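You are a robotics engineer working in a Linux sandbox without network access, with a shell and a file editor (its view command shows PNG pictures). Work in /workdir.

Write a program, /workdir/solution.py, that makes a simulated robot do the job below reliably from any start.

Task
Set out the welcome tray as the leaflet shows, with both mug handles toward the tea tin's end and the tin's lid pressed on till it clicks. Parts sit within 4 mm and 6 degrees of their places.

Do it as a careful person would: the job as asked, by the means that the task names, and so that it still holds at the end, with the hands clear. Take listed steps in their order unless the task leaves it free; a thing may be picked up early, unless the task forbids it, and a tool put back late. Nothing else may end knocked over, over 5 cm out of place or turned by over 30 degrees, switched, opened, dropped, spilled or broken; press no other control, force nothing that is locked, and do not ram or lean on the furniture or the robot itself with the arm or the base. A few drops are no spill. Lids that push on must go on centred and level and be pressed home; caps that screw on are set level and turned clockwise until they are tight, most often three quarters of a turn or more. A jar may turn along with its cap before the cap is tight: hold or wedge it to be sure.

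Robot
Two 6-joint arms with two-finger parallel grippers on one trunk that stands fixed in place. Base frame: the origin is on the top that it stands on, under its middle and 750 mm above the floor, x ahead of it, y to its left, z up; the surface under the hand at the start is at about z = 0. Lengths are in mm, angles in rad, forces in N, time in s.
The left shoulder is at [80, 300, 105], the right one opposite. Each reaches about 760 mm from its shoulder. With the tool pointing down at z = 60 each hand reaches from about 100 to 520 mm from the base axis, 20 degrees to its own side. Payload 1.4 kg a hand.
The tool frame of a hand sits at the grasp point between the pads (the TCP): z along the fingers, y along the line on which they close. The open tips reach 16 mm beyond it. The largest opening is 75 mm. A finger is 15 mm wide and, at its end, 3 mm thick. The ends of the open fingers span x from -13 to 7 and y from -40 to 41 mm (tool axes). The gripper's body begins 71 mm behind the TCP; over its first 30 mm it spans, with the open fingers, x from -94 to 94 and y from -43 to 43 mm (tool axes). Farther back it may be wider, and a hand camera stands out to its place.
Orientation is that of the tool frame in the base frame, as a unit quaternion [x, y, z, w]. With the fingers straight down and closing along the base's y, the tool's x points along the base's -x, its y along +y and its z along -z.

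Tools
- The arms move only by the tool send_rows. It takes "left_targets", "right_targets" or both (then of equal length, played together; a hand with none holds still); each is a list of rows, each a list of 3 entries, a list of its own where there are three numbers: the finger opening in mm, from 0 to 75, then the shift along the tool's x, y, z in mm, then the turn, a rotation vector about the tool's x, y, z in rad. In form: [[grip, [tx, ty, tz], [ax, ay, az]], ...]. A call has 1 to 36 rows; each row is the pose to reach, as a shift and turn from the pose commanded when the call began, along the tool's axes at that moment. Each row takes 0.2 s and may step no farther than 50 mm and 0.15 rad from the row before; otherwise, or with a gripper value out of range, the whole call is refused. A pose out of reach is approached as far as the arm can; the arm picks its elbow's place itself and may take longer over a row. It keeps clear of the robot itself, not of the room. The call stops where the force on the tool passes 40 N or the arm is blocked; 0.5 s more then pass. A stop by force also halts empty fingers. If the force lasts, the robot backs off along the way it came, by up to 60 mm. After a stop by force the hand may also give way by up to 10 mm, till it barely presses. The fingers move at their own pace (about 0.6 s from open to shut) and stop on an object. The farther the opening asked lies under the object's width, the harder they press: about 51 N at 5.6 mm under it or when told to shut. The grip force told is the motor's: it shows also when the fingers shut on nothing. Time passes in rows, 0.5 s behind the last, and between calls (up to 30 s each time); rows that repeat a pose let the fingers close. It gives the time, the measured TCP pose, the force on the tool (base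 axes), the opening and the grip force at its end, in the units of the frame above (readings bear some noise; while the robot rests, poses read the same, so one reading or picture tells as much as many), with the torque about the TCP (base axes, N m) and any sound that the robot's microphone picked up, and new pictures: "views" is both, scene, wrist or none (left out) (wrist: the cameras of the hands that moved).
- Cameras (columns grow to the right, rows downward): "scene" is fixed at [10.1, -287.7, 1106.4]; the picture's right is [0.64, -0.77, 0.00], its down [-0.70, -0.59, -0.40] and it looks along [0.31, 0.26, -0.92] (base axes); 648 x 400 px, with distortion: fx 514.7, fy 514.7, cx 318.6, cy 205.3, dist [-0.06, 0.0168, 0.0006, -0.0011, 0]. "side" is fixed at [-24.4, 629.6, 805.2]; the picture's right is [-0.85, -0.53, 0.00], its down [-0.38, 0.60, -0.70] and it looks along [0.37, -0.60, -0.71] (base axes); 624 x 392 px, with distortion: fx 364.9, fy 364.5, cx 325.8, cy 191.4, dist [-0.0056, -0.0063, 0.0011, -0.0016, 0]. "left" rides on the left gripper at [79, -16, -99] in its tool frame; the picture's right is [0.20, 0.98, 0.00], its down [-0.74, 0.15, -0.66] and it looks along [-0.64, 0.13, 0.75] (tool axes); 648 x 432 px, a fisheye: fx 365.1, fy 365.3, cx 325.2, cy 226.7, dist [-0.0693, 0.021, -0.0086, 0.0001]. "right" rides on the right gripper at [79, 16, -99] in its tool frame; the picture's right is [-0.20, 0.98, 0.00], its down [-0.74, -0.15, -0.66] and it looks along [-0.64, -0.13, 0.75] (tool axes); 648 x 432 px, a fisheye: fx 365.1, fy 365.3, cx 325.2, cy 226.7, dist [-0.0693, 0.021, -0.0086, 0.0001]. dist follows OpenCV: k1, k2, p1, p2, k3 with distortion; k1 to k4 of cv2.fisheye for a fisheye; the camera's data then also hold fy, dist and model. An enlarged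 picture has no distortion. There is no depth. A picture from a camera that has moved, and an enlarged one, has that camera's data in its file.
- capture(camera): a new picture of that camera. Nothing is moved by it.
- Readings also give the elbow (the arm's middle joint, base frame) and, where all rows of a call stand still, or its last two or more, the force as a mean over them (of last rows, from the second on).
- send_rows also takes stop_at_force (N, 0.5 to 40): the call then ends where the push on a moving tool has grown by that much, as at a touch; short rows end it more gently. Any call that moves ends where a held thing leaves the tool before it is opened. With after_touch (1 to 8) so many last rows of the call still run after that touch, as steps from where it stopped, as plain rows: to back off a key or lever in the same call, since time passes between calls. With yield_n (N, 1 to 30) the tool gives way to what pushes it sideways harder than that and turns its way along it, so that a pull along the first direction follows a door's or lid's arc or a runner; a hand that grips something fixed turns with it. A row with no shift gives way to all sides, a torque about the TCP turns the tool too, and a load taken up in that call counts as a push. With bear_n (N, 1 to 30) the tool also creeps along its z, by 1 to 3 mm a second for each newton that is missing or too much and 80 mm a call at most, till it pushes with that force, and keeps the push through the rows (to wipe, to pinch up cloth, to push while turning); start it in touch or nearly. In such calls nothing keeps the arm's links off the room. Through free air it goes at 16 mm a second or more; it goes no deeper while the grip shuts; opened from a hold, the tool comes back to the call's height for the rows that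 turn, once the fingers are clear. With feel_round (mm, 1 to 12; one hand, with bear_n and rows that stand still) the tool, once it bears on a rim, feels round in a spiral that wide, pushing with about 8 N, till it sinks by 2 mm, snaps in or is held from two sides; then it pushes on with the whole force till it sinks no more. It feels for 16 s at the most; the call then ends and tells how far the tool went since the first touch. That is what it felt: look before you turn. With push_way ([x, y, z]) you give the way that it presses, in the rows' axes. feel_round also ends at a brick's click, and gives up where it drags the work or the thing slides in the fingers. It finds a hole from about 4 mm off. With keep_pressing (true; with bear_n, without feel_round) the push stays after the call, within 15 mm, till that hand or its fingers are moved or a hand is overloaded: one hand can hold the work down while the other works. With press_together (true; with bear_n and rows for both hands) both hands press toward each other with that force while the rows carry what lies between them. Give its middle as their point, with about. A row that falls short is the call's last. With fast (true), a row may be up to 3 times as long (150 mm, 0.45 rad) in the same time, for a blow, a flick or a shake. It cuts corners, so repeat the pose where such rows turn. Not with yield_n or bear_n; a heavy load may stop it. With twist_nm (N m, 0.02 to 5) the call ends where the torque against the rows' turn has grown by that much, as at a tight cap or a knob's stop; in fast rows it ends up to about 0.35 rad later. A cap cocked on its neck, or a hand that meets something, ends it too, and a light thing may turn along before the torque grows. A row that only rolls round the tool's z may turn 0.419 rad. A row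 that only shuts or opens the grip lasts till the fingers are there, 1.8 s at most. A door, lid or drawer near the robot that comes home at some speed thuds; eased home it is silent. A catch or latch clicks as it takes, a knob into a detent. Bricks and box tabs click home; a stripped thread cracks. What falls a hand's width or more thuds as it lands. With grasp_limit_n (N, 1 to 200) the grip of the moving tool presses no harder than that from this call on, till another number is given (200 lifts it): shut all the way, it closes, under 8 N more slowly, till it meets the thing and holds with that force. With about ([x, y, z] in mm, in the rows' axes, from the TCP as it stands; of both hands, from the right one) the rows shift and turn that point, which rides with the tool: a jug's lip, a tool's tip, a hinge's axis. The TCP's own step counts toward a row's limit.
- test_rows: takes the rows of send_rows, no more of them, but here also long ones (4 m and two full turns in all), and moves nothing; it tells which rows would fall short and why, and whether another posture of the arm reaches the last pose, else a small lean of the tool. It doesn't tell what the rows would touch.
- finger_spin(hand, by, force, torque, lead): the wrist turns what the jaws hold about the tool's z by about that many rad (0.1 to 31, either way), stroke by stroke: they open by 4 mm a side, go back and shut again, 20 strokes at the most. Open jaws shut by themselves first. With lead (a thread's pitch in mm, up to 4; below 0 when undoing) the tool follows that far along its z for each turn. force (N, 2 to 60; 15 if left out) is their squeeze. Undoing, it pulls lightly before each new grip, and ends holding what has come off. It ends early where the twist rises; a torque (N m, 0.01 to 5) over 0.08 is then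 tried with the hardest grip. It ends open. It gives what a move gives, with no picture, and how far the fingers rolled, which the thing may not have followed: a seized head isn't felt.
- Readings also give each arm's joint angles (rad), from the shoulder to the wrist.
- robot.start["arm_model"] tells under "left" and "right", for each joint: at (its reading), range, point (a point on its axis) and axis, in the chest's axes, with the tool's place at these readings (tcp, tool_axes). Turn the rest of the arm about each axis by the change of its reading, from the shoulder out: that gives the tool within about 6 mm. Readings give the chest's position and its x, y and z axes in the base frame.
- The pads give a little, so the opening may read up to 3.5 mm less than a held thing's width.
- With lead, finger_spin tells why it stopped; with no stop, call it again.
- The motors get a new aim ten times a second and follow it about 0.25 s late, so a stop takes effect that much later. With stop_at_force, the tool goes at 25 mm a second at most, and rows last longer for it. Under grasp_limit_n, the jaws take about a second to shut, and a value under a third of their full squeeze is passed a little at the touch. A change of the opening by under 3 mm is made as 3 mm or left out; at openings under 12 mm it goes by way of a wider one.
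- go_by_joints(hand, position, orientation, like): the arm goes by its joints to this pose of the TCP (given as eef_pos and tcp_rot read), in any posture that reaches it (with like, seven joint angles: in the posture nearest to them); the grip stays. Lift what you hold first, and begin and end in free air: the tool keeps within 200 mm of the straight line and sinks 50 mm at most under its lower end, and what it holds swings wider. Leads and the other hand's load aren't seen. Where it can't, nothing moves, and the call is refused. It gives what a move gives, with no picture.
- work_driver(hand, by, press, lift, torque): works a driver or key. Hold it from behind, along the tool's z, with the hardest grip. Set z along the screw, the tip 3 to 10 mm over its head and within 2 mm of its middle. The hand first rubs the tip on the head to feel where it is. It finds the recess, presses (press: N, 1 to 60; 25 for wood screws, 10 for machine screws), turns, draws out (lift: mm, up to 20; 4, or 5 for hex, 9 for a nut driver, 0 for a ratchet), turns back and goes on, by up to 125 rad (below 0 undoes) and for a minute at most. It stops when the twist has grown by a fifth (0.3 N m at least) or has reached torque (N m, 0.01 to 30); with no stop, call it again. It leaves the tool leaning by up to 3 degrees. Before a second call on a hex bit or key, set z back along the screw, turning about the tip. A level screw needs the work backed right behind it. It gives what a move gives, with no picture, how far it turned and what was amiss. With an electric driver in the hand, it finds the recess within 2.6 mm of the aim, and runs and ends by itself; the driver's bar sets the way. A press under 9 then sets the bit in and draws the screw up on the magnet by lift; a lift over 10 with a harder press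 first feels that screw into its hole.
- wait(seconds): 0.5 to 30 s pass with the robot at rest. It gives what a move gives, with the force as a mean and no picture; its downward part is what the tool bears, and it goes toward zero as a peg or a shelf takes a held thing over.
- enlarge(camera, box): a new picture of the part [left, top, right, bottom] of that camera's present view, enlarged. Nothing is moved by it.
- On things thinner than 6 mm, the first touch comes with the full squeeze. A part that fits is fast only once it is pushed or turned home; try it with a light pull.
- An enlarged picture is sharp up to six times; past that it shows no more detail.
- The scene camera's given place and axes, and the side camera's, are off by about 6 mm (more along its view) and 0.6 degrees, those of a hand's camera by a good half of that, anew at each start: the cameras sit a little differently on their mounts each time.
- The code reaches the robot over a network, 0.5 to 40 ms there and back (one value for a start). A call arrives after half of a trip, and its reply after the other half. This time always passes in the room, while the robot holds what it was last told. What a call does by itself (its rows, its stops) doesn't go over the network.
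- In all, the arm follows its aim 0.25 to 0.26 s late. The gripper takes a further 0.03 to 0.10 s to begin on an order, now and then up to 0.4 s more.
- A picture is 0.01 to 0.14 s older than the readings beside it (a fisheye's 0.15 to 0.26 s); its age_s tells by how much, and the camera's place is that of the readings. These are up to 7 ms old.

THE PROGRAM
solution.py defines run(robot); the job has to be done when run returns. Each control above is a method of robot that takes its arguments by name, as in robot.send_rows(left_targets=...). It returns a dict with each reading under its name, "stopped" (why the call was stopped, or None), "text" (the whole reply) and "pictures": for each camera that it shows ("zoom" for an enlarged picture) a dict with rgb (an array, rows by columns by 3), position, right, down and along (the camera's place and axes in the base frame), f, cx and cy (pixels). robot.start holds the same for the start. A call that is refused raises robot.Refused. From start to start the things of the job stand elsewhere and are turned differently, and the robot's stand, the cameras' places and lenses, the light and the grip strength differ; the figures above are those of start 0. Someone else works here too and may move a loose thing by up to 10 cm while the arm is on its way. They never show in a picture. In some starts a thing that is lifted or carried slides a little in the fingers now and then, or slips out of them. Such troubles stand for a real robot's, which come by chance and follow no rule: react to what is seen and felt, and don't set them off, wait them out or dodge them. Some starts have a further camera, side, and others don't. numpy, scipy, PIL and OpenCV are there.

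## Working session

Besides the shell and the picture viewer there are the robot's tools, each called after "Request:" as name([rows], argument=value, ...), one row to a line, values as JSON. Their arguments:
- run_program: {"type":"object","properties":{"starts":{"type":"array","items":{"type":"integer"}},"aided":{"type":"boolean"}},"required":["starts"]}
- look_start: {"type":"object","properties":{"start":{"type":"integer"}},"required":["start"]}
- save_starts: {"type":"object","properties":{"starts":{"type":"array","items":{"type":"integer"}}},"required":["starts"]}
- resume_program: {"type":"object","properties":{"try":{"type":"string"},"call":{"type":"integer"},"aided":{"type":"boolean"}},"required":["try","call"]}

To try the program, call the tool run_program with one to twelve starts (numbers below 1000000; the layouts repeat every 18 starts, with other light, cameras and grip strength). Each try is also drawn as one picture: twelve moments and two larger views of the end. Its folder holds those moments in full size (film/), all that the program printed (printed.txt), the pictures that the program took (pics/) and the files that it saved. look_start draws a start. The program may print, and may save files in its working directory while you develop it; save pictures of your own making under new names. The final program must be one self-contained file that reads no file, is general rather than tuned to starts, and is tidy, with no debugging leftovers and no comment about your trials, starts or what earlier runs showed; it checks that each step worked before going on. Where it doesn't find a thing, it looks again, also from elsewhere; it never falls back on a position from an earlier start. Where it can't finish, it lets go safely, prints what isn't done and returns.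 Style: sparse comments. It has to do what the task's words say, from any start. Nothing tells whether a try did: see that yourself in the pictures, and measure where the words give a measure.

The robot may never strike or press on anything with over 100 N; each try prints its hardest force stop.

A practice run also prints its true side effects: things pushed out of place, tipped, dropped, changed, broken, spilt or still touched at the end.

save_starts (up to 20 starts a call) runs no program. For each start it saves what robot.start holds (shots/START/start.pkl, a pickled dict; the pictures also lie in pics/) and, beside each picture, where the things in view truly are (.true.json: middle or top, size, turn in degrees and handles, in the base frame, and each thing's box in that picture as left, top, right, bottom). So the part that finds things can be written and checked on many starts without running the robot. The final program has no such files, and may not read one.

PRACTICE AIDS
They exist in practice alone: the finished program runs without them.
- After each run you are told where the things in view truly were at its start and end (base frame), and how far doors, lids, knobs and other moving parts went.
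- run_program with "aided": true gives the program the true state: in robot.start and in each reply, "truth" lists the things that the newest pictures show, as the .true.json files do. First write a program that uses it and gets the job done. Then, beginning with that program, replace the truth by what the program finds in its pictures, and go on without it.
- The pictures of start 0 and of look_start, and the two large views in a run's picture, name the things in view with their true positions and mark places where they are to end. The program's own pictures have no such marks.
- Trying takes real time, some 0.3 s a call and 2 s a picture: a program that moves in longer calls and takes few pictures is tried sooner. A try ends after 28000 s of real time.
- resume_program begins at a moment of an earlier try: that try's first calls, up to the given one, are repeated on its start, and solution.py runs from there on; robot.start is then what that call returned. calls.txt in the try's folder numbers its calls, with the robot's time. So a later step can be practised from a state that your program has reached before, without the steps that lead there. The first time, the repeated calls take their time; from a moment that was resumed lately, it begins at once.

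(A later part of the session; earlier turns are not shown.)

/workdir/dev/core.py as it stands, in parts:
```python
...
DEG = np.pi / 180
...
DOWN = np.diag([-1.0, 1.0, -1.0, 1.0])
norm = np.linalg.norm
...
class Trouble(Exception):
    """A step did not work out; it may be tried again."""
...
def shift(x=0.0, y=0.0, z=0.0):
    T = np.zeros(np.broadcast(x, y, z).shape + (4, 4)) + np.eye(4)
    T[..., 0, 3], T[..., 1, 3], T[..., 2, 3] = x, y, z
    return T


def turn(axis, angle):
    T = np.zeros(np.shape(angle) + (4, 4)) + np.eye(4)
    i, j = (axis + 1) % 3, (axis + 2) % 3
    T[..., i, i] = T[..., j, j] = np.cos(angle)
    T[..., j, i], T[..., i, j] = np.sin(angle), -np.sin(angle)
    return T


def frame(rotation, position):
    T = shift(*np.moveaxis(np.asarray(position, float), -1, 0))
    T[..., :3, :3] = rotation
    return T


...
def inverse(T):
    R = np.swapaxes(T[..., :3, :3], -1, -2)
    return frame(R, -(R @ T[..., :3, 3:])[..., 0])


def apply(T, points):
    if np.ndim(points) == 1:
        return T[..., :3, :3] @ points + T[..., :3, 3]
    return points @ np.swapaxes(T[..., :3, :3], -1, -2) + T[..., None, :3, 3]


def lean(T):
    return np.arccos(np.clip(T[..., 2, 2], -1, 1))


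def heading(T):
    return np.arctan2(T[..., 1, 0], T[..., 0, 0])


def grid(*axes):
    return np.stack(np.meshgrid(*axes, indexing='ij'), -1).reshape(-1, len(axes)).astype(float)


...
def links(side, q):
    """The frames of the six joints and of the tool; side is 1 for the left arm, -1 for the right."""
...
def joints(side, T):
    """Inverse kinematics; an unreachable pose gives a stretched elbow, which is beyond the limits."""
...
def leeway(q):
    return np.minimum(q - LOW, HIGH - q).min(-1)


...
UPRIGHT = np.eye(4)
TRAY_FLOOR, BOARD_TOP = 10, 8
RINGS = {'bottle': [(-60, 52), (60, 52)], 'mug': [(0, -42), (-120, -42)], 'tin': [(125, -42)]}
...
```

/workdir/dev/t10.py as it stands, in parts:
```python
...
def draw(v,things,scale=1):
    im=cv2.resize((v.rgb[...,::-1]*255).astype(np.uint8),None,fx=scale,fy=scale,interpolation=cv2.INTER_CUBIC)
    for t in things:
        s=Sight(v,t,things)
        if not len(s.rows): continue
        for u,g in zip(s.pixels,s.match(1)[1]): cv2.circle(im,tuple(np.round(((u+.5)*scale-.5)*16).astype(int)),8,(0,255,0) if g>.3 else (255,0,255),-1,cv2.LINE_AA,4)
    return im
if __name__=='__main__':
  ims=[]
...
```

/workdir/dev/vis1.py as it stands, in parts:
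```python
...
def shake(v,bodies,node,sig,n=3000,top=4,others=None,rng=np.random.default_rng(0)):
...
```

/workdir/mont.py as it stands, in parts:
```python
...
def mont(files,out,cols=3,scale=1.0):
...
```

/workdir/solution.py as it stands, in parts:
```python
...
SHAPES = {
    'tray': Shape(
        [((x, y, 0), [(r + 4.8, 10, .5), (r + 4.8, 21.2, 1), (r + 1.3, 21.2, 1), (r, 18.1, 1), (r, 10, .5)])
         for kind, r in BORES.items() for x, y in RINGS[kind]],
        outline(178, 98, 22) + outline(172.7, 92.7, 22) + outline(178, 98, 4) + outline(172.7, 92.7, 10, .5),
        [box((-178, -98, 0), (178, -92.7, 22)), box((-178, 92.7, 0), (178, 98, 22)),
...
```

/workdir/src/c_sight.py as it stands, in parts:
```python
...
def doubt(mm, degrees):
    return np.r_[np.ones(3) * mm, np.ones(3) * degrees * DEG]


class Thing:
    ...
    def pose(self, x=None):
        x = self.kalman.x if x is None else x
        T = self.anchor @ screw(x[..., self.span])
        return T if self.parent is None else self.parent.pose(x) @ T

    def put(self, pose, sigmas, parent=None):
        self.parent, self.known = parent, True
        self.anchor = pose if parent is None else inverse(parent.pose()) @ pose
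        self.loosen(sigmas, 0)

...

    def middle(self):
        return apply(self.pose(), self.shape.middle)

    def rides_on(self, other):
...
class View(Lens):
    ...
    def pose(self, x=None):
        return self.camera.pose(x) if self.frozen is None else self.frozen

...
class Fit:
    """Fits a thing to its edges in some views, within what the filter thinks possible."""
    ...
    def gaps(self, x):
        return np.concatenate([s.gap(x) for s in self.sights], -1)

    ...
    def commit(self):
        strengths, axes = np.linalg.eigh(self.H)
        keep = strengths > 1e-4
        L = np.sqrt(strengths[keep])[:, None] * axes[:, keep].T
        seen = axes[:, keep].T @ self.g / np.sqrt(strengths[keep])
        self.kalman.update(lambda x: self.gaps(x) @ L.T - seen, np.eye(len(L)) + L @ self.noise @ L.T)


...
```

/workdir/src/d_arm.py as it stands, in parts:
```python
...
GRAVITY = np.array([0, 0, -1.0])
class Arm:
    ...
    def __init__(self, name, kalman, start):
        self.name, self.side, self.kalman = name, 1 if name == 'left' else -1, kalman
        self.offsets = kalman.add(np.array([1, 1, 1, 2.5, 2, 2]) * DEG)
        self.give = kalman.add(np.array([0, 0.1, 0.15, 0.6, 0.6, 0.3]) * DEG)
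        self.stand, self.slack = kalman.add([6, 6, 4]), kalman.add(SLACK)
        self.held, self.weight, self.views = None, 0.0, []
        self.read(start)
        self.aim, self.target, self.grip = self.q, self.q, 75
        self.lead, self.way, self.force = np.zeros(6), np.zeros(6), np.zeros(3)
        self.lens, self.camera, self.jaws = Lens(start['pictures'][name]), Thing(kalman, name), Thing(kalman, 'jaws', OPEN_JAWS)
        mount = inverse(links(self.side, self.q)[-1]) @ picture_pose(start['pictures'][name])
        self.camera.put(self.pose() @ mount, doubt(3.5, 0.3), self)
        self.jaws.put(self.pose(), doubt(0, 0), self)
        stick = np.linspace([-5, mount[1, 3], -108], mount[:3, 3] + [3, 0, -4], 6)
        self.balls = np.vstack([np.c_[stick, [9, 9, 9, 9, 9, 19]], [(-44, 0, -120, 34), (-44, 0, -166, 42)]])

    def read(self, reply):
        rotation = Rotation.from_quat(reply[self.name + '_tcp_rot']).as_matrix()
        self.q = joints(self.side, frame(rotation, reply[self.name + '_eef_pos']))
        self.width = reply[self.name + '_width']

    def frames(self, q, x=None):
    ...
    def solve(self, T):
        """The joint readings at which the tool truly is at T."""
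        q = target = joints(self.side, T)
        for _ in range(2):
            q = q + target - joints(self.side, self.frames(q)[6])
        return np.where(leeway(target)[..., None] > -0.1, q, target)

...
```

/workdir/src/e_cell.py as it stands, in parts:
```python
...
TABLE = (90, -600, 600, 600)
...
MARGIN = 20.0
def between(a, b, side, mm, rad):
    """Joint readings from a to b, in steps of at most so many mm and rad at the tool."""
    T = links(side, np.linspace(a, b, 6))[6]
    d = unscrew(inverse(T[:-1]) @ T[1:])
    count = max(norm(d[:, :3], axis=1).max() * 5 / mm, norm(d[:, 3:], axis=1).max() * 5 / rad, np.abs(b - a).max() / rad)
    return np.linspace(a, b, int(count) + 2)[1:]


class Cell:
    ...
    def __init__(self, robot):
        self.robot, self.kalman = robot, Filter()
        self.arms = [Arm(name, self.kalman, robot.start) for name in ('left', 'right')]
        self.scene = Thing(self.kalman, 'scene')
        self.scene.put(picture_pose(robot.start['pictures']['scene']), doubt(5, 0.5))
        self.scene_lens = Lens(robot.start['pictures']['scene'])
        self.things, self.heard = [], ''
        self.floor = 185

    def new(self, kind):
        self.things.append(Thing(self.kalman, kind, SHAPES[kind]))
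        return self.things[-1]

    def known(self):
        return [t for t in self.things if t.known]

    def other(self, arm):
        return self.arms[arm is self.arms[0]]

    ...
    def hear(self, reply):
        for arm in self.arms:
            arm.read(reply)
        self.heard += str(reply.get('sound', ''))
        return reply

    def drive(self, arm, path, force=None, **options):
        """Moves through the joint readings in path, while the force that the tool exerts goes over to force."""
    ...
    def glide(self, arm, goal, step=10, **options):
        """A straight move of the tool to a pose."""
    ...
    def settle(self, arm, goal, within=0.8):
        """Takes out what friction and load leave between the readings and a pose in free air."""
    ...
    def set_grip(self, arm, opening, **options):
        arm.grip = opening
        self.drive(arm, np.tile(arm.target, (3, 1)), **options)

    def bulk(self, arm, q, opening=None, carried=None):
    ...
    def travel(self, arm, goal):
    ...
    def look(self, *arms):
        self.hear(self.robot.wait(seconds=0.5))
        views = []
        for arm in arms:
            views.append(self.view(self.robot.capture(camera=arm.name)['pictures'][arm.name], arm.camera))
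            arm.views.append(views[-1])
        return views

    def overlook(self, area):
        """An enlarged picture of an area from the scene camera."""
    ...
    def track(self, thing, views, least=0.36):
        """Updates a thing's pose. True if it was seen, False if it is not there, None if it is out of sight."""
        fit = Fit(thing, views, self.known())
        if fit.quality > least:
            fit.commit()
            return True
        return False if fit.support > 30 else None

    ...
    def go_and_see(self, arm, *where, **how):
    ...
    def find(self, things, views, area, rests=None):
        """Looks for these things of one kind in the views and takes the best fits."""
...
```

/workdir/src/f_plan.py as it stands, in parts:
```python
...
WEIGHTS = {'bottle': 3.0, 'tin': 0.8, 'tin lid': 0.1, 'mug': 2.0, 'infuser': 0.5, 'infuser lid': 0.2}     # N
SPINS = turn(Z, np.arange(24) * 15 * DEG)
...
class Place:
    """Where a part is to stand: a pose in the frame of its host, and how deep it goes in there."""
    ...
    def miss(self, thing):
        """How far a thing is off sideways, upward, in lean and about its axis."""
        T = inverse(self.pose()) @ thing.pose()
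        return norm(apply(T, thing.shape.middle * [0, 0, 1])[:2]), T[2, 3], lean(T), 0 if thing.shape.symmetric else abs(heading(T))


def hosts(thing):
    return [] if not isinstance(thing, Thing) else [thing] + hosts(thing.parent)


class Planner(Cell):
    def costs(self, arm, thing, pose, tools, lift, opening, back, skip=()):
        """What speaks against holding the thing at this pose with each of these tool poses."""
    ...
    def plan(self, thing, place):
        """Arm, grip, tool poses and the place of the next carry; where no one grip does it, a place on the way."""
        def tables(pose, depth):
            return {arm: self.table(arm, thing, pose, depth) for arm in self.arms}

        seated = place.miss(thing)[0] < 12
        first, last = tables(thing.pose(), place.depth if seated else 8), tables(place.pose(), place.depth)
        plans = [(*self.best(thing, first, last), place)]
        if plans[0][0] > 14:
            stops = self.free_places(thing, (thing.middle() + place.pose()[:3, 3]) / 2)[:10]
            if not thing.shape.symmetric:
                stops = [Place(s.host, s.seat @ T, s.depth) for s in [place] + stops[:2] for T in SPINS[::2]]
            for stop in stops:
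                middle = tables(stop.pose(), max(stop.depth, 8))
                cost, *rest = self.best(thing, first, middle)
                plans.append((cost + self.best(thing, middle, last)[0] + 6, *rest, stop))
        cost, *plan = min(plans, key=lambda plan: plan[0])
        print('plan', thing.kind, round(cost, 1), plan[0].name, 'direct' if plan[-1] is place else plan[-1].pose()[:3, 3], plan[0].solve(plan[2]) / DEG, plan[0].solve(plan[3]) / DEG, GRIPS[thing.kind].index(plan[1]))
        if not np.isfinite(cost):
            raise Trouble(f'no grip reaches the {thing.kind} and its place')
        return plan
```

View /workdir/v/a.png

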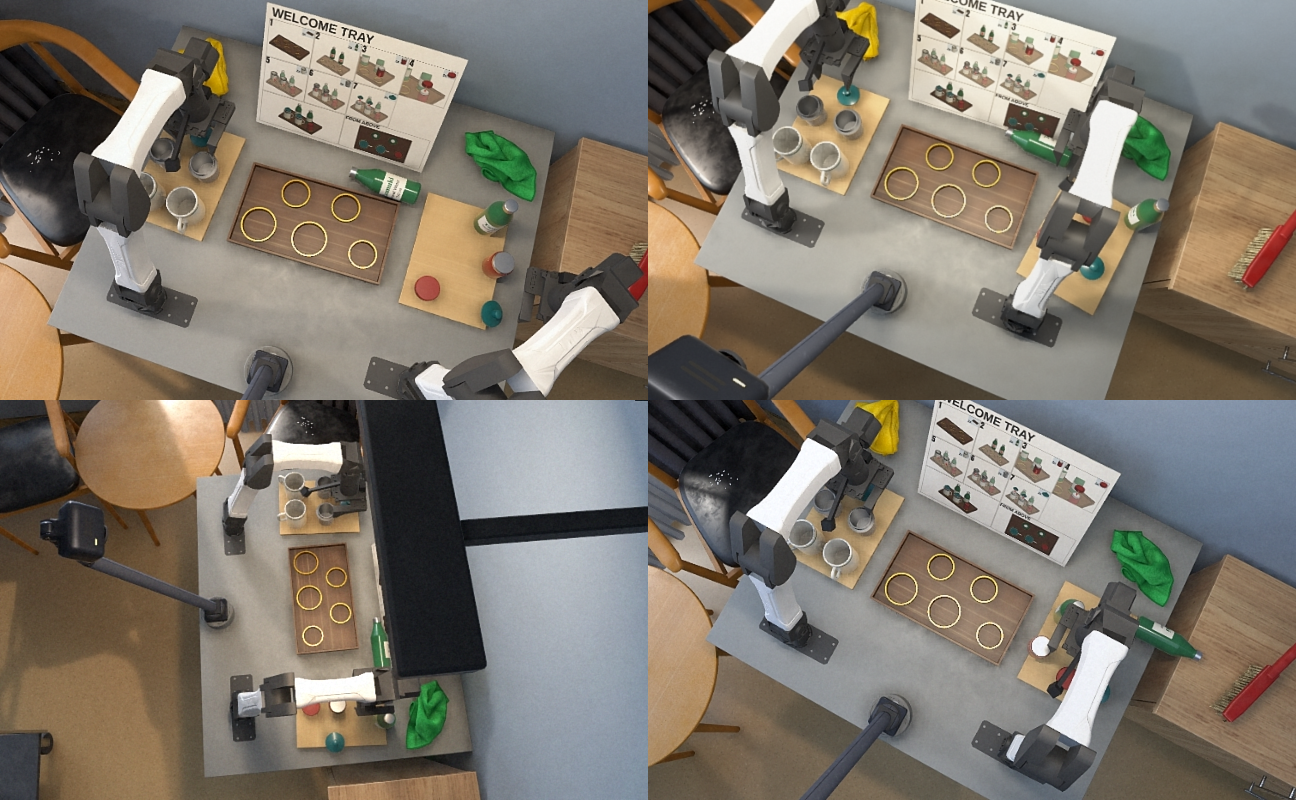

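```bash
cd /workdir && python3 - <<'E'
import re
p='src/c_sight.py';s=open(p).read()
s=s.replace('''    def middle(self):
        return apply(self.pose(), self.shape.middle)
''','''    def shake(self, about, sigmas):
        """Allows for shifts along and turns round the axes of the pose about."""
        T = inverse(self.pose()) @ about
        R = T[:3, :3]
        A = np.block([[R, np.cross(T[:3, 3], R.T).T], [0 * R, R]]) * sigmas
        A[5] *= not self.shape.symmetric
        self.kalman.P[self.span, self.span] += A @ A.T

    def middle(self):
        return apply(self.pose(), self.shape.middle)
''')
open(p,'w').write(s)
p='src/e_cell.py';s=open(p).read()
s=s.replace("self.heard += str(reply.get('sound', ''))","self.clicks += 'click' in reply['text']").replace("self.things, self.heard = [], ''","self.things, self.clicks = [], 0")
open(p,'w').write(s)
E
git mv 2>/dev/null; mv src/g_job.py src/h_job.py
cat > src/g_hand.py <<'E'
# ---------------------------------------------------------------- picking and placing

def patch(x0, y0, x1, y1, z=20):
    return grid(np.linspace(x0, x1, 5), np.linspace(y0, y1, 5), [z])


def hoop(pose, radius, *heights):
    return np.vstack([apply(pose @ SPINS[::3], np.array([radius, 0.0, z])) for z in heights])


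def apart(shape, A, B):
    """How far a shape has moved between two poses; a turn that doesn't show doesn't count."""
    marks = np.array([(0, 0, 0), (0, 0, shape.size[2]), (shape.reach * (not shape.symmetric), 0, 0)])
    return norm(apply(A, marks) - apply(B, marks), axis=1).max()


NUDGE = np.array([1, 1, 0.1, 0.002, 0.002, 0.02])
SLIDE = np.array([1, 0.2, 1, 0.004, 0.02, 0.01])


class Handler(Planner):
    def park(self, arm):
        self.travel(arm, joints(arm.side, shift(250, 330 * arm.side, 260) @ turn(Y, -0.6) @ DOWN))

    def make_way(self, arm, goal):
        """Parks the other arm if it is in the way to goal."""
        if self.gaps(arm, self.bulk(arm, np.linspace(arm.target, goal, 8)[1:]))[:, 2].min() < MARGIN + 10:
            self.park(self.other(arm))

    def follow(self, thing, views, about, sigmas, scales, least=0.42):
        """Tracks a thing that may have moved, allowing for ever more until it fits."""
        before, best = self.kalman.P.copy(), None
        for scale in scales:
            thing.shake(about, sigmas * scale)
            fit = Fit(thing, views, self.known())
            if best is None or fit.quality > best[0].quality + 0.04:
                best = fit, self.kalman.P
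            self.kalman.P = before.copy()
            if fit.quality > 0.6 or fit.support < 12:
                break
        fit, loosened = best
        note('follow', thing.kind, round(fit.quality, 2), round(fit.support), len(views))
        if fit.quality > least:
            self.kalman.P = loosened
            fit.commit()
            return True
        return False if fit.support > 40 else None

    def on_table(self, thing, views):
        return self.follow(thing, views, shift(*thing.pose()[:3, 3]), NUDGE * [1, 1, 1, 1, 1, 40 / thing.shape.reach], (0.3, 5))

    def in_hand(self, arm, views):
        if not self.holds(arm) or not self.follow(arm.held, views, arm.pose(), SLIDE, (0.7, 4, 12)):
            raise Trouble(f'the {arm.held.kind} is not seen in the {arm.name} hand')

    def holds(self, arm):
        return abs(arm.width - arm.hold.width + 1) < 5

    def locate(self, thing):
        """Looks for a thing that is not where it was, from ever more sides and ever farther round."""
        spot, views, eyes = thing.middle() * [1, 1, 0], [], []
        for reach in (130, 130, 200, 300):
            area = np.r_[np.maximum(spot[:2] - reach, TABLE[:2]), np.minimum(spot[:2] + reach, TABLE[2:])]
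            for arm in self.arms:
                if arm.held is None and spot[1] * arm.side > -150:
                    self.go_and_see(arm, patch(*area), (2 * reach, 2 * reach + 130), (45, 85), eyes)
                    views += self.look(arm)
                    eyes.append(views[-1].pose()[:3, 3])
            views += self.overlook(area)
            if len(eyes) > 1:
                for peer in self.known():
                    if peer is not thing and peer.kind == thing.kind and self.on_table(peer, views) is False:
                        peer.known = False
                if self.find([thing], views, area):
                    return
        raise Trouble(f'the {thing.kind} is not to be found')

    def pick(self, thing, place):
        """Takes a thing up so that it can be set down at place or on the way; returns the arm and where."""
        for _ in range(4):
            if not thing.known:
                self.locate(thing)
            arm, grip, tool, _, stop = self.plan(thing, place)
            planned = thing.pose()
            hold = inverse(planned) @ tool
            ready = arm.solve(tool @ shift(z=-grip.back))
            self.make_way(arm, ready)
            arm.grip = min(arm.grip, grip.opening)
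            self.travel(arm, ready)
            self.set_grip(arm, grip.opening)
            self.settle(arm, tool @ shift(z=-grip.back), 2)
            if not self.on_table(thing, self.look(arm)):
                self.locate(thing)
            elif apart(thing.shape, thing.pose(), planned) < 10:
                break
        else:
            raise Trouble(f'the {thing.kind} does not stay in sight')
        for back in (grip.back - 10, 0):
            goal = thing.pose() @ hold @ shift(z=-back)
            self.glide(arm, goal, 5)
            self.settle(arm, goal)
            if not self.on_table(thing, self.look(arm)):
                raise Trouble(f'the {thing.kind} is not between the fingers')
            check('approach', thing, arm)
            self.settle(arm, thing.pose() @ hold @ shift(z=-back))
        lift = 18 + (place.depth if place.miss(thing)[0] < 12 else 8)
        self.set_grip(arm, 0)
        arm.hold = grip
        note('width', thing.kind, arm.width)
        if not self.holds(arm):
            raise Trouble(f'the {arm.name} hand missed the {thing.kind}')
        local = inverse(arm.pose()) @ thing.pose()
        off = apply(local, np.array([0, 0, hold[2, 3]]))[1]
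        thing.put(arm.pose() @ shift(y=-off) @ local, doubt(0.5, 0.5), arm)
        arm.held, arm.weight = thing, WEIGHTS[thing.kind]
        goal = shift(z=lift) @ arm.pose()
        self.drive(arm, arm.target[None], -GRAVITY * arm.weight)
        self.glide(arm, goal, 5)
        self.settle(arm, goal, 3)
        self.in_hand(arm, self.look(arm))
        check('lifted', thing, arm)
        return arm, stop

    def post(self, arm, place, tool):
        """Sends the other arm to where it sees the place from the side."""
        postures = arm.solve(np.array([tool, shift(z=place.depth + 30) @ tool, tool @ shift(z=-arm.hold.back)]))
        points, radii = self.bulk(arm, np.vstack([postures, np.linspace(arm.target, postures[1], 5)]))
        targets = hoop(place.pose(), arm.held.shape.size[0] / 2 + 3, place.depth - 4, place.depth + 14)
        eye = (tool @ inverse(arm.pose()) @ arm.camera.pose())[:3, 3]
        return self.go_and_see(self.other(arm), targets, (170, 380), (22, 55), [eye, 2 * targets.mean(0) - eye],
                               (points.reshape(-1, 3), np.tile(radii, len(points))), (postures[0], arm.width))

    def sight_place(self, place, views):
        for host in hosts(place.host)[::-1]:
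            seen = self.on_table(host, views)
        if place.host is not None and not seen:
            raise Trouble(f'the {place.host.kind} is not where it was')

    def set_down(self, arm, place):
        thing, grip = arm.held, arm.hold
        spins = SPINS if thing.shape.symmetric else SPINS[:1]
        tools = place.pose() @ spins @ inverse(thing.pose()) @ arm.pose()
        cost = self.costs(arm, thing, place.pose(), tools, place.depth + 18, grip.opening, grip.back)
        if not np.isfinite(cost.min()):
            raise Trouble(f'the {thing.kind} cannot be set down as it is held')
        spin = spins[cost.argmin()]

        def above(height):
            return shift(z=height) @ place.pose() @ spin @ inverse(thing.pose()) @ arm.pose()

        eyes = self.arms if place.host is not None and self.post(arm, place, above(0)) else [arm]
        self.make_way(arm, arm.solve(above(place.depth + 20)))
        self.travel(arm, arm.solve(above(place.depth + 20)))
        for height in (20, 5):
            for _ in range(4):
                goal = above(place.depth + height)
                self.glide(arm, goal, 5)
                self.settle(arm, goal, 0.6)
                views = self.look(*eyes)
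                self.in_hand(arm, views)
                self.sight_place(place, views)
                check('hover', thing, arm, place)
                if apart(thing.shape, thing.pose(), shift(z=place.depth + height) @ place.pose()) < height / 2:
                    break
        self.settle(arm, above(place.depth + 4), 0.5)
        self.glide(arm, above(0), 2.5)
        self.glide(arm, above(-1), force=np.zeros(3))
        self.in_hand(arm, self.look(*eyes))
        check('down', thing, arm, place)
        if place.miss(thing)[1] > max(place.depth / 2, 4):
            raise Trouble(f'the {thing.kind} does not go into its place')
        self.let_go(arm, place.host)
        seen = self.follow(thing, self.look(*eyes), thing.pose(), doubt(1, 1), (1, 4))
        check('released', thing, arm, place)
        if not seen:
            raise Trouble(f'the {thing.kind} is not where it was set down')

    def let_go(self, arm, host):
        thing, grip = arm.held, arm.hold
        arm.way *= 0
        self.drive(arm, arm.q[None], np.zeros(3))
        thing.put(thing.pose(), doubt(0.5, 0.5), host)
        arm.held, arm.weight = None, 0.0
        self.set_grip(arm, grip.opening)
        self.glide(arm, arm.frames(arm.target)[6] @ shift(z=-grip.back), 5)

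    def sits(self, thing, place):
        side, up, tilt, twist = place.miss(thing)
        return side < 4 and abs(up) < 4 and tilt < 4 * DEG and twist < 3 * DEG


E
cat > src/h_job.py <<'E'
# ---------------------------------------------------------------- the job

class Job(Handler):
    def __init__(self, robot):
        super().__init__(robot)
        self.tray, self.leaflet = self.new('tray'), self.new('leaflet')
        self.boards = [self.new('board'), self.new('board')]
        counts = {'bottle': 2, 'tin': 1, 'tin lid': 1, 'infuser lid': 2, 'mug': 2, 'infuser': 2}
        self.parts = {kind: [self.new(kind) for _ in range(n)] for kind, n in counts.items()}
        self.done = {}

    def rise(self, arm):
        """Straight up, leaning back as far as the height takes."""
        start, path = links(arm.side, arm.target)[6], []
        azimuth = turn(Z, arm.target[0])
        for up in np.linspace(0, max(240 - start[2, 3], 1), 9)[1:]:
            tips = azimuth @ turn(Y, -np.linspace(up / 250, 1, 30)) @ inverse(azimuth)
            q = joints(arm.side, shift(*start[:3, 3] + [0, 0, up]) @ tips @ frame(start[:3, :3], [0, 0, 0]))
            if (leeway(q) > 0.05).any():
                path.append(q[(leeway(q) > 0.05).argmax()])
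        stops = [arm.target] + path
        self.drive(arm, np.vstack([between(a, b, arm.side, 25, 0.1) for a, b in zip(stops, stops[1:])]))

    def scan(self, arm, targets, count, distance):
        views = []
        for _ in range(count):
            self.go_and_see(arm, targets, distance, (42, 85), [v.pose()[:3, 3] for v in views])
            views += self.look(arm)
            self.track(arm.jaws, views[-1:])
            if self.tray.known:
                self.track(self.tray, views[-1:])
        self.park(arm)
        return views

    def survey(self):
        for arm in self.arms:
            self.rise(arm)
        for arm in self.arms:
            self.park(arm)
        views = self.overlook((150, -320, 720, 320))
        self.find([self.tray], views, (180, -260, 470, 260))
        for arm in self.arms:
            views += self.scan(arm, apply(self.tray.pose(), patch(-178, -98, 178, 98)), 4, (260, 420))
        for arm in self.arms:
            views += self.scan(arm, patch(200, 170 * arm.side, 490, 510 * arm.side), 3, (300, 450))
        views += self.overlook((150, 100, 550, 580)) + self.overlook((150, -600, 550, -100))
        self.find([self.leaflet], views, (450, -260, 700, 260))
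        self.find(self.boards, views, (200, -520, 480, 520))
        for kind, parts in self.parts.items():
            self.find(parts, views, TABLE, None if kind == 'bottle' else [UPRIGHT])
        for t in self.things:
            check('survey', t)
        self.floor = 25

    def steps(self):
        """The leaflet's steps: which kind of part goes to which places."""
        def rings(kind):
            places = [Place(self.tray, shift(x, y, TRAY_FLOOR), 11) for x, y in RINGS[kind]]
            source = np.mean([t.middle() for t in self.parts[kind]], 0)
            return kind, sorted(places, key=lambda p: -norm(p.pose()[:3, 3] - source))

        def onto(kind, host, height, depth):
            return kind, [Place(t, shift(z=height), depth) for t in self.done if t.kind == host]

        yield rings('bottle')
        yield rings('tin')
        yield onto('tin lid', 'tin', 59, 11)
        yield rings('mug')
        yield onto('infuser', 'mug', 30, 55)
        yield onto('infuser lid', 'infuser', 62.7, 7)

    def choose(self, kind, place):
        """Of the loose parts of a kind, the nearest upright one."""
        loose = [t for t in self.parts[kind] if t not in self.done]
        return min(loose, key=lambda t: norm(t.middle() - place.pose()[:3, 3]) + 200 * lean(t.pose()))

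    def fill(self, thing, place):
        for _ in range(3):
            arm, stop = self.pick(thing, place)
            self.set_down(arm, stop)
            if stop is place:
                thing.put(place.pose() @ turn(Z, heading(inverse(place.pose()) @ thing.pose())), np.array([1, 1, 0.5, 0.003, 0.003, 0.02]), place.host)
                self.done[thing] = place
                return

    def work(self):
        self.survey()
        for kind, places in self.steps():
            for place in places:
                self.fill(self.choose(kind, place), place)
        for arm in self.arms:
            self.park(arm)


def run(robot):
    Job(robot).work()


E
cat > src/z_debug.py <<'E'
import pickle as _pk, time as _tm, traceback as _tb
np.set_printoptions(precision=1, suppress=True, linewidth=200)
_run = run
LOG = []
NOTES = []
_NAME = {'tray': 'welcome tray', 'leaflet': 'tray leaflet', 'bottle': 'mineral water bottle', 'tin': 'tea tin', 'tin lid': 'tin lid',
         'mug': 'infuser mug', 'infuser': 'tea infuser', 'infuser lid': 'infuser lid', 'board': 'board'}
TRUTH = []


def note(*a):
    NOTES.append(f'{len(LOG)} ' + ' '.join(map(str, a)))


def _err(t):
    c = apply(t.pose(), np.array([15, 0, 42.5])) if t.kind == 'mug' else t.middle()
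    L = [x for x in TRUTH if x['name'].endswith(_NAME[t.kind]) and 'centre' in x]
    if not L:
        return 'at', c
    x = min(L, key=lambda x: norm(c - x['centre']))
    return 'true', x['centre'], x['tilt'], 'err', c - x['centre'], round((heading(t.pose()) / DEG - x['yaw'] + 180) % 360 - 180 if t.kind in ('mug', 'tray') else lean(t.pose()) / DEG - x['tilt'], 1)


def check(what, t, arm=None, place=None):
    out = [what, t.kind, *_err(t)] if t.known else [what, t.kind, 'MISSING']
    if place is not None:
        T = inverse(place.pose()) @ t.pose()
        out += ['| miss', t.pose()[:3, 3] - place.pose()[:3, 3], round(lean(T) / DEG, 1), round(place.miss(t)[3] / DEG, 1)]
        if place.host is not None:
            out += ['| host', *_err(place.host)[-2:]]
    if arm is not None:
        out += ['| lead', arm.lead * 1000]
    note(*out)


class _Rec:
    def __init__(s, r):
        s._r, s.start, s.Refused = r, r.start, r.Refused
        TRUTH[:] = r.start.get('truth', [])

    def __getattr__(s, name):
        def call(**k):
            out = getattr(s._r, name)(**k)
            LOG.append((name, k, out))
            for t in out.get('truth') or []:
                same = [x for x in TRUTH if x['name'] == t['name'] and 'centre' in x]
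                if 'centre' in t:
                    for x in same:
                        if norm(np.subtract(x['centre'], t['centre'])) < 30:
                            TRUTH.remove(x)
                    TRUTH.append(t)
            if out.get('stopped') or 'sound' in out['text']:
                note('STOP/SOUND', out['stopped'], [l for l in out['text'].split('\n') if 'sound' in l])
            return out
        return call


def run(robot):
    t0 = _tm.process_time()
    try:
        _run(_Rec(robot))
    except Exception:
        print(_tb.format_exc()[-700:])
    print('cpu', round(_tm.process_time() - t0), 'calls', len(LOG))
    open('notes.txt', 'w').write('\n'.join(NOTES) + '\n')
    _pk.dump((robot.start, LOG), open('log.pkl', 'wb'))
E
sed -i "s/        print('plan', thing.kind/        note('plan', thing.kind/" src/f_plan.py
sed -i "s/self.held, self.weight, self.views = None, 0.0, \[\]/self.held, self.hold, self.weight, self.views = None, None, 0.0, []/" src/d_arm.py
cat build.sh; tail -3 src/f_plan.py | cat -A | tail -3
```

```text
#!/bin/sh
cd /workdir
cat src/[a-y]_*.py > dev/core.py
if [ "$1" = final ]; then cp dev/core.py solution.py; else cat dev/core.py src/z_debug.py > solution.py; fi
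python3 -m pyflakes dev/core.py 2>/dev/null; python3 -c "import ast;ast.parse(open('solution.py').read())"
        return plan$
$
$
```

```bash
cd /workdir && cat > build.sh <<'E'
#!/bin/sh
cd /workdir
cat src/[a-z]_*.py > dev/core.py
if [ "$1" = final ]; then cat src/[a-y]_*.py | grep -vE '^\s*(note|check)\(' | python3 -c "import sys;print(sys.stdin.read().rstrip())" > solution.py; else cp dev/core.py solution.py; fi
python3 -m pyflakes solution.py 2>/dev/null; python3 -c "import ast;ast.parse(open('solution.py').read())"
E
./build.sh && time python3 dev/t11.py 6 && python3 -c "import pyflakes"
```

```text
== 6 []
real	0m2.508s
user	0m2.528s
sys	0m0.084s
Traceback (most recent call last):
  File "<string>", line 1, in <module>
    import pyflakes
ModuleNotFoundError: No module named 'pyflakes'
```

Request:
run_program(starts=[6], aided=true)

```text
start 6: the program ran to its end; ended at 377 s after 279 calls; force stops 0; side effects: tea tin lid is still touched; picture: runs/009_start6/film.png
truly, at the start (base frame, mm): welcome tray middle [324.0, 11.0, 11.0], turned -97.0 degrees; infuser mug middle [263.0, 281.0, 51.0], turned -165.0 degrees; tea infuser middle [377.0, 285.0, 43.0], turned 90.0 degrees; infuser lid middle [314.0, -410.0, 24.0], turned -131.0 degrees; mineral water bottle middle [449.0, -234.0, 90.0], turned 10.0 degrees; infuser mug middle [264.0, 392.0, 51.0], turned 150.0 degrees; tea infuser middle [377.0, 385.0, 43.0], turned 90.0 degrees; infuser lid middle [458.0, 335.0, 24.0], turned 90.0 degrees; mineral water bottle middle [418.0, -395.0, 90.0], turned -120.0 degrees; tea tin middle [365.0, -258.0, 43.0], turned 54.0 degrees; tin lid middle [275.0, -227.0, 16.0], turned 171.0 degrees; mug board middle [355.0, 335.0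, 4.0], turned -90.0 degrees; bottle board middle [355.0, -325.0, 4.0], turned -90.0 degrees; duster middle [637.0, 385.0, 19.0], its own corners [[595.0, 387.0, 2.0], [580.0, 319.0, 18.0], [577.0, 316.0, 20.0], [668.0, 484.0, 2.0]], 25% lying open; hand brush middle [490.0, -730.0, 69.0], turned 160.0 degrees; tray leaflet middle [625.0, -31.0, 133.0], turned -92.0 degrees
truly, at the end (base frame, mm): welcome tray middle [324.0, 11.0, 11.0], turned -97.0 degrees; infuser mug middle [263.0, 281.0, 51.0], turned -165.0 degrees; tea infuser middle [377.0, 285.0, 43.0], turned 90.0 degrees; infuser lid middle [314.0, -410.0, 24.0], turned -131.0 degrees; mineral water bottle middle [382.0, 64.0, 92.0], turned 48.0 degrees; infuser mug middle [264.0, 392.0, 51.0], turned 150.0 degrees; tea infuser middle [377.0, 385.0, 43.0], turned 90.0 degrees; infuser lid middle [458.0, 335.0, 24.0], turned 90.0 degrees; mineral water bottle middle [369.0, -54.0, 92.0], turned -67.0 degrees; tea tin middle [267.0, -109.0, 45.0], turned 92.0 degrees; tin lid middle [267.0, -109.0, 79.0], turned -165.0 degrees; bottle board middle [355.0, -325.0, 4.0], turned -90.0 degrees; tray leaflet middle [625.0, -31.0, 133.0], turned -92.0 degrees; mug board middle [355.0, 335.0, 4.0], turned -90.0 degrees; duster middle [619.0, -359.0, 19.0], its own corners [[696.0, -340.0, 2.0], [603.0, -383.0, 2.0], [544.0, -468.0, 2.0], [678.0, -307.0, 5.0]], 29% lying open
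lution.py", line 1613, in run
    _run(_Rec(robot))
    ~~~~^^^^^^^^^^^^^
  File "solution.py", line 1550, in run
    Job(robot).work()
    ~~~~~~~~~~~~~~~^^
  File "solution.py", line 1544, in work
    self.fill(self.choose(kind, place), place)
    ~~~~~~~~~^^^^^^^^^^^^^^^^^^^^^^^^^^^^^^^^^
  File "solution.py", line 1534, in fill
    self.set_down(arm, stop)
    ~~~~~~~~~~~~~^^^^^^^^^^^
  File "solution.py", line 1431, in set_down
    self.in_hand(arm, self.look(*eyes))
    ~~~~~~~~~~~~^^^^^^^^^^^^^^^^^^^^^^^
  File "solution.py", line 1317, in in_hand
    raise Trouble(f'the {arm.held.kind} is not seen in the {arm.name} hand')
<run_path>.Trouble: the tin lid is not seen in the right hand

cpu 103 calls 279
```

```bash
cd /workdir; cat runs/009_start6/notes.txt
```

```text
51 survey tray true [324.0, 11.0, 11.0] 0 err [ 1.4 -5.1  2. ] 0.0
51 survey leaflet true [625.0, -31.0, 133.0] 0 err [-19.8  -3.8   3.1] 59.7
51 survey board true [355.0, 335.0, 4.0] 0 err [ 1.1 -6.   0.7] 0.0
51 survey board true [355.0, -325.0, 4.0] 0 err [ 2.7 -4.2  0.7] 0.0
51 survey bottle true [418.0, -395.0, 90.0] 0 err [ 1.2 -3.6  0.5] 0.1
51 survey bottle true [449.0, -234.0, 90.0] 0 err [ 0.6 -5.   1.7] 0.4
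51 survey tin true [365.0, -258.0, 43.0] 0 err [ 2.8 -4.7 -0.1] 0.2
51 survey tin lid true [275.0, -227.0, 16.0] 0 err [ 2.8 -5.1  0.7] 0.2
51 survey infuser lid true [314.0, -410.0, 24.0] 0 err [ 1.2 -2.4  0.9] 0.2
51 survey infuser lid true [458.0, 335.0, 24.0] 0 err [ 0.2 -7.2  0.9] 0.0
51 survey mug true [263.0, 281.0, 51.0] 0 err [ 0.8  0.4 -3.3] -2.3
51 survey mug true [264.0, 392.0, 51.0] 0 err [ 1.2  1.7 -2.4] 1.6
51 survey infuser true [377.0, 385.0, 43.0] 0 err [ 3.2  2.1 -6.6] 0.4
51 survey infuser true [377.0, 285.0, 43.0] 0 err [ 1.7 -5.6 -0.9] 0.1
51 plan bottle -0.2 right direct [ 8.4  4.5 93.  48.4 -2.9 -5.3] [47.  26.2 65.2 54.5 -3.7 -5.7] 3
55 follow bottle 0.52 120 1
63 follow bottle 0.55 128 1
63 approach bottle true [449.0, -234.0, 90.0] 0 err [ 0.9 -4.7  1. ] 0.4 | lead [ 0.6 -7.3  0.3  0.1 -5.8 -2.4]
67 follow bottle 0.53 141 1
67 approach bottle true [449.0, -234.0, 90.0] 0 err [ 1.  -4.5  1. ] 0.4 | lead [ 0.6 -1.1 -0.5 -1.1 -3.6  0.1]
69 width bottle 26.5
73 follow bottle 0.61 115 1
73 lifted bottle true [450.0, -233.0, 118.0] 0 err [ 0.3 -4.2 -0. ] 0.8 | lead [ 0.1  0.6 -3.7  1.  -2.6  2.2]
83 follow bottle 0.62 206 2
83 follow tray 0.71 502 2
83 hover bottle true [383.0, 64.0, 121.0] 1 err [ 0.1 -4.2 -0.3] -0.4 | miss [ 1.6 -0.9 29. ] 0.8 0.0 | host [-0.8 -2.9  1.8] -0.3 | lead [ 4.8 -1.3  4.5 -0.6  7.8  2.2]
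93 follow bottle 0.62 212 2
93 follow tray 0.72 495 2
93 hover bottle true [382.0, 65.0, 109.0] 0 err [-0.3 -3.8  0.3] 0.2 | miss [-0.9  0.8 17.6] 0.1 0.0 | host [-0.7 -3.2  1.8] -0.3 | lead [  3.6  -2.7 -11.4  10.7   6.9   0.7]
104 follow bottle 0.64 214 2
104 down bottle true [382.0, 64.0, 92.0] 0 err [ 0.2 -4.1 -0.5] 0.3 | miss [-0.9 -0.7 -0.2] 0.2 0.0 | host [-0.6 -3.4  1.8] -0.3 | lead [ 1.  -4.6  1.1  2.7  4.7 -2.4]
110 follow bottle 0.62 219 2
110 released bottle true [382.0, 64.0, 92.0] 0 err [ 0.1 -4.1 -0.3] 0.3 | miss [-0.8 -0.3 -0.1] 0.2 0.0 | host [-0.2 -3.3  1.8] -0.3 | lead [ 1.  -4.6  1.1  2.7  4.7 -2.4]
110 plan bottle -0.5 right direct [-15.4   9.1  84.9  62.1  -2.   -4.9] [37.4 14.2 78.4 63.5 -3.2 -7.2] 2
115 follow bottle 0.53 123 1
119 follow bottle 0.52 129 1
119 approach bottle true [418.0, -395.0, 90.0] 0 err [ 1.  -3.4  0.4] 0.2 | lead [-4.9 -0.6  2.8 -3.2 -4.3 -2.9]
129 follow bottle 0.48 150 1
129 approach bottle true [418.0, -395.0, 90.0] 0 err [ 0.8 -3.3  0.6] 0.1 | lead [ -2.  -10.7   6.3  -4.6  -4.3  -2.5]
131 width bottle 26.6
137 follow bottle 0.52 118 1
137 lifted bottle true [418.0, -395.0, 117.0] 0 err [ 0.3 -2.1 -0.9] 1.1 | lead [-3.  -0.3  6.5 -3.6 -5.  -4.3]
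148 follow bottle 0.65 251 2
148 follow tray 0.67 1242 2
148 hover bottle true [369.0, -53.0, 122.0] 1 err [-0.4 -4.4 -0.5] -0.3 | miss [ 1.1  2.4 29.7] 0.7 0.0 | host [-0.4 -4.   2. ] -0.0 | lead [ 3.5 -0.1  1.3  1.8  9.2  0.8]
155 follow bottle 0.64 248 2
155 follow tray 0.66 1251 2
155 hover bottle true [368.0, -55.0, 108.0] 0 err [ 0.1 -4.2 -0.2] 0.2 | miss [-0.3 -0.3 16.1] 0.1 0.0 | host [-0.2 -4.   2. ] -0.0 | lead [-2.2 -2.4  3.  -3.3 -6.7  3.3]
164 follow bottle 0.63 228 2
164 down bottle true [368.0, -54.0, 92.0] 1 err [-1.  -3.7 -0.5] -0.6 | miss [-1.5  1.7 -0.3] 0.3 0.0 | host [-0.2 -4.1  2. ] -0.0 | lead [ -1.8  -2.3   9.  -10.   -3.9   3.9]
170 follow bottle 0.62 247 2
170 released bottle true [369.0, -54.0, 92.0] 0 err [-0.9 -3.7 -0.4] 0.8 | miss [-1.3  1.9 -0.3] 0.6 0.0 | host [ 0.1 -4.4  2.1] -0.0 | lead [ -1.8  -2.3   9.  -10.   -3.9   3.9]
170 plan tin 0.0 right direct [  7.4   6.  112.2  47.9  -0.   -1.2] [ 42.2   0.1 117.8  48.5  -0.5  -3.1] 3
175 follow tin 0.6 168 1
178 follow tin 0.61 170 1
178 approach tin true [365.0, -258.0, 43.0] 0 err [ 2.5 -4.2  0.1] 0.1 | lead [-1.2 -0.1 -1.  -0.9 -1.1 -1.9]
181 follow tin 0.55 178 1
181 approach tin true [365.0, -258.0, 43.0] 0 err [ 2.5 -4.   0. ] 0.1 | lead [-1.2 -0.1 -1.  -0.9 -1.1 -1.9]
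182 width tin 51.0
186 follow tin 0.48 157 1
186 lifted tin true [366.0, -258.0, 68.0] 0 err [ 2.2 -3.7  0.9] 0.1 | lead [-1.2 -0.1 -1.  -0.9 -1.1 -1.9]
196 follow tin 0.52 215 2
196 follow tray 0.61 1569 2
196 hover tin true [266.0, -109.0, 75.0] 0 err [ 0.8 -3.8  0.7] 0.2 | miss [-1.1 -0.  30.1] 0.5 0.0 | host [ 0.7 -4.7  2.3] 0.1 | lead [ 5.2 -3.2 -3.8  3.4  1.9  5.3]
201 follow tin 0.54 212 2
201 follow tray 0.69 1541 2
201 hover tin true [267.0, -108.0, 61.0] 0 err [ 1.3 -5.1  0.3] 0.6 | miss [-0.3 -0.7 15.9] 0.3 0.0 | host [ 1.  -4.4  2.3] 0.1 | lead [ 1.2 -3.2  0.8 -1.8  1.3  3.4]
212 follow tin 0.51 188 2
212 down tin true [267.0, -109.0, 47.0] 0 err [ 0.9 -3.4  0.5] 0.5 | miss [-0.6 -0.1  2.1] 0.3 0.0 | host [ 1.  -4.4  2.3] 0.1 | lead [ 3.1 -8.1 -6.3  6.9  3.7 -4. ]
218 follow tin 0.58 249 2
218 released tin true [267.0, -109.0, 45.0] 0 err [ 1.5 -3.6  1.6] 0.4 | miss [-0.1  0.1  1.2] 0.1 0.0 | host [ 1.  -4.5  2.3] 0.1 | lead [ 3.1 -8.1 -6.3  6.9  3.7 -4. ]
218 plan tin lid 4.8 right direct [ 18.3  -9.6 135.1  41.    1.3   3.8] [ 42.   -1.2 113.3  54.3  -1.2  -4.4] 3
223 follow tin lid 0.6 104 1
230 follow tin lid 0.59 103 1
230 approach tin lid true [275.0, -227.0, 16.0] 0 err [ 2.8 -4.8  0.6] 0.2 | lead [-2.  -9.  -1.1  5.6 -0.9 -2.7]
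239 follow tin lid 0.56 102 1
239 approach tin lid true [275.0, -227.0, 16.0] 0 err [ 2.8 -4.8  0.6] 0.2 | lead [  3.9 -10.9  -6.    1.6   2.5   1. ]
245 width tin lid 53.6
249 follow tin lid 0.56 76 1
249 lifted tin lid true [274.0, -226.0, 41.0] 0 err [ 2.1 -4.4  0.6] 0.4 | lead [ 3.8 -5.4  3.   3.1  5.  -0.9]
258 follow tin lid 0.52 120 2
258 follow tray 0.69 1529 2
258 follow tin 0.58 213 2
258 hover tin lid true [267.0, -108.0, 107.0] 0 err [ 1.6 -5.6  0.6] 0.7 | miss [ 0.3  0.  30.1] 0.5 0.0 | host [ 1.1 -4.7  1. ] 0.4 | lead [ 4.   1.1 -3.1  0.1 -1.6  9.2]
268 follow tin lid 0.51 121 2
268 follow tray 0.68 1512 2
268 follow tin 0.6 160 2
268 hover tin lid true [266.0, -109.0, 92.0] 0 err [ 2.1 -5.2  0.5] 0.3 | miss [-0.4 -0.3 14.9] 0.2 0.0 | host [ 1.3 -4.9  1.1] 0.4 | lead [-1.2  6.7 -7.   5.8  2.2 -2.6]
279 follow tin lid 0.37 119 2
```

View /workdir/runs/009_start6/film.png

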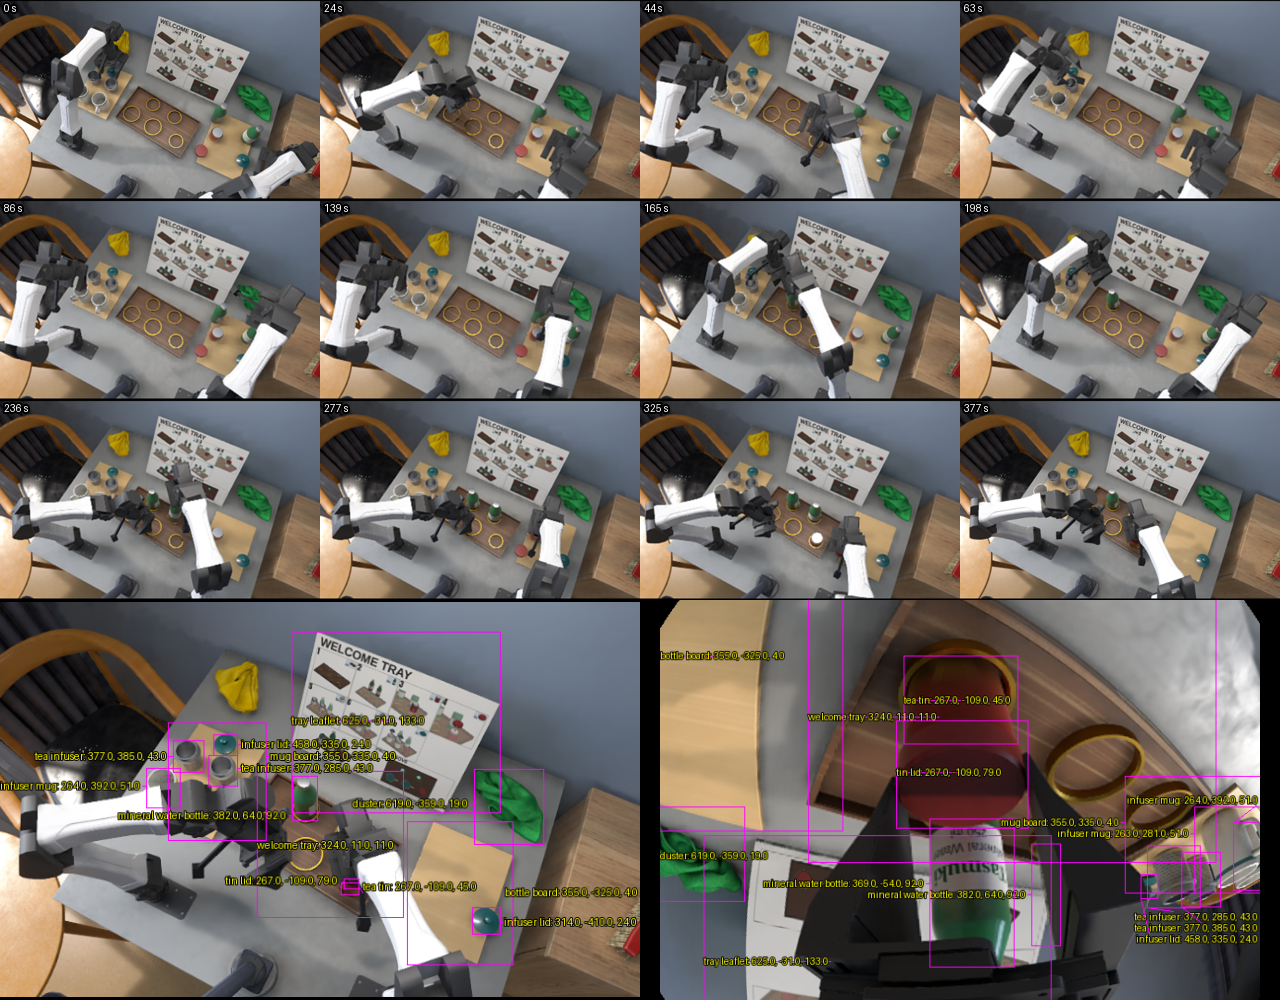

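```bash
cd /workdir && cat > dev/replay.py <<'E'
import sys,pickle,types,time,numpy as np,cv2
sys.path.insert(0,'/workdir');from mont import mont
class End(BaseException): pass
class Replay:
    Refused=ValueError
    def __init__(s,run,n):
        s.start,s.log=pickle.load(open(f'/workdir/runs/{run}/log.pkl','rb'));s.i=0;s.n=n or len(s.log)
    def __getattr__(s,name):
        if name.startswith('__'): raise AttributeError(name)
        def call(**k):
            if s.i>=s.n: raise End
            n,k0,out=s.log[s.i];s.i+=1
            if n!=name: print('diverged',s.i,n,name);raise End
            return out
        return call
def load(run):
    m=types.ModuleType('core');sys.modules['core']=m
    exec(compile(open(f'/workdir/runs/{run}/solution.py').read(),f'/workdir/runs/{run}/solution.py','exec'),m.__dict__);return m
def replay(run,n=None):
    m=load(run);r=Replay(run,n);j=m.Job(m._Rec(r))
    try: j.work()
    except End: pass
    except Exception as e: print('exc',repr(e))
    j.robot=None;pickle.dump(j,open(f'/workdir/v/{run}_{r.i}.pkl','wb'));print('saved',r.i)
    return m,j
if __name__=='__main__':
    replay(sys.argv[1],int(sys.argv[2]) if len(sys.argv)>2 else None)
E
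time python3 dev/replay.py 009_start6
cat > dev/t13.py <<'E'
from t10 import *
j=pickle.load(open('v/009_start6_279.pkl','rb'))
for t in j.things: t.shape=SHAPES[t.kind]
mont([draw(a.views[-1],j.known(),2)[100:800,200:1100] for a in j.arms],'v/a.png',2,1)
E
python3 dev/t13.py
```

```text
diverged 146 wait send_rows
saved 146
real	1m17.675s
user	1m32.776s
sys	0m1.263s
Traceback (most recent call last):
  File "/workdir/dev/t13.py", line 2, in <module>
    j=pickle.load(open('v/009_start6_279.pkl','rb'))
                  ~~~~^^^^^^^^^^^^^^^^^^^^^^^^^^^^^
FileNotFoundError: [Errno 2] No such file or directory: 'v/009_start6_279.pkl'
```

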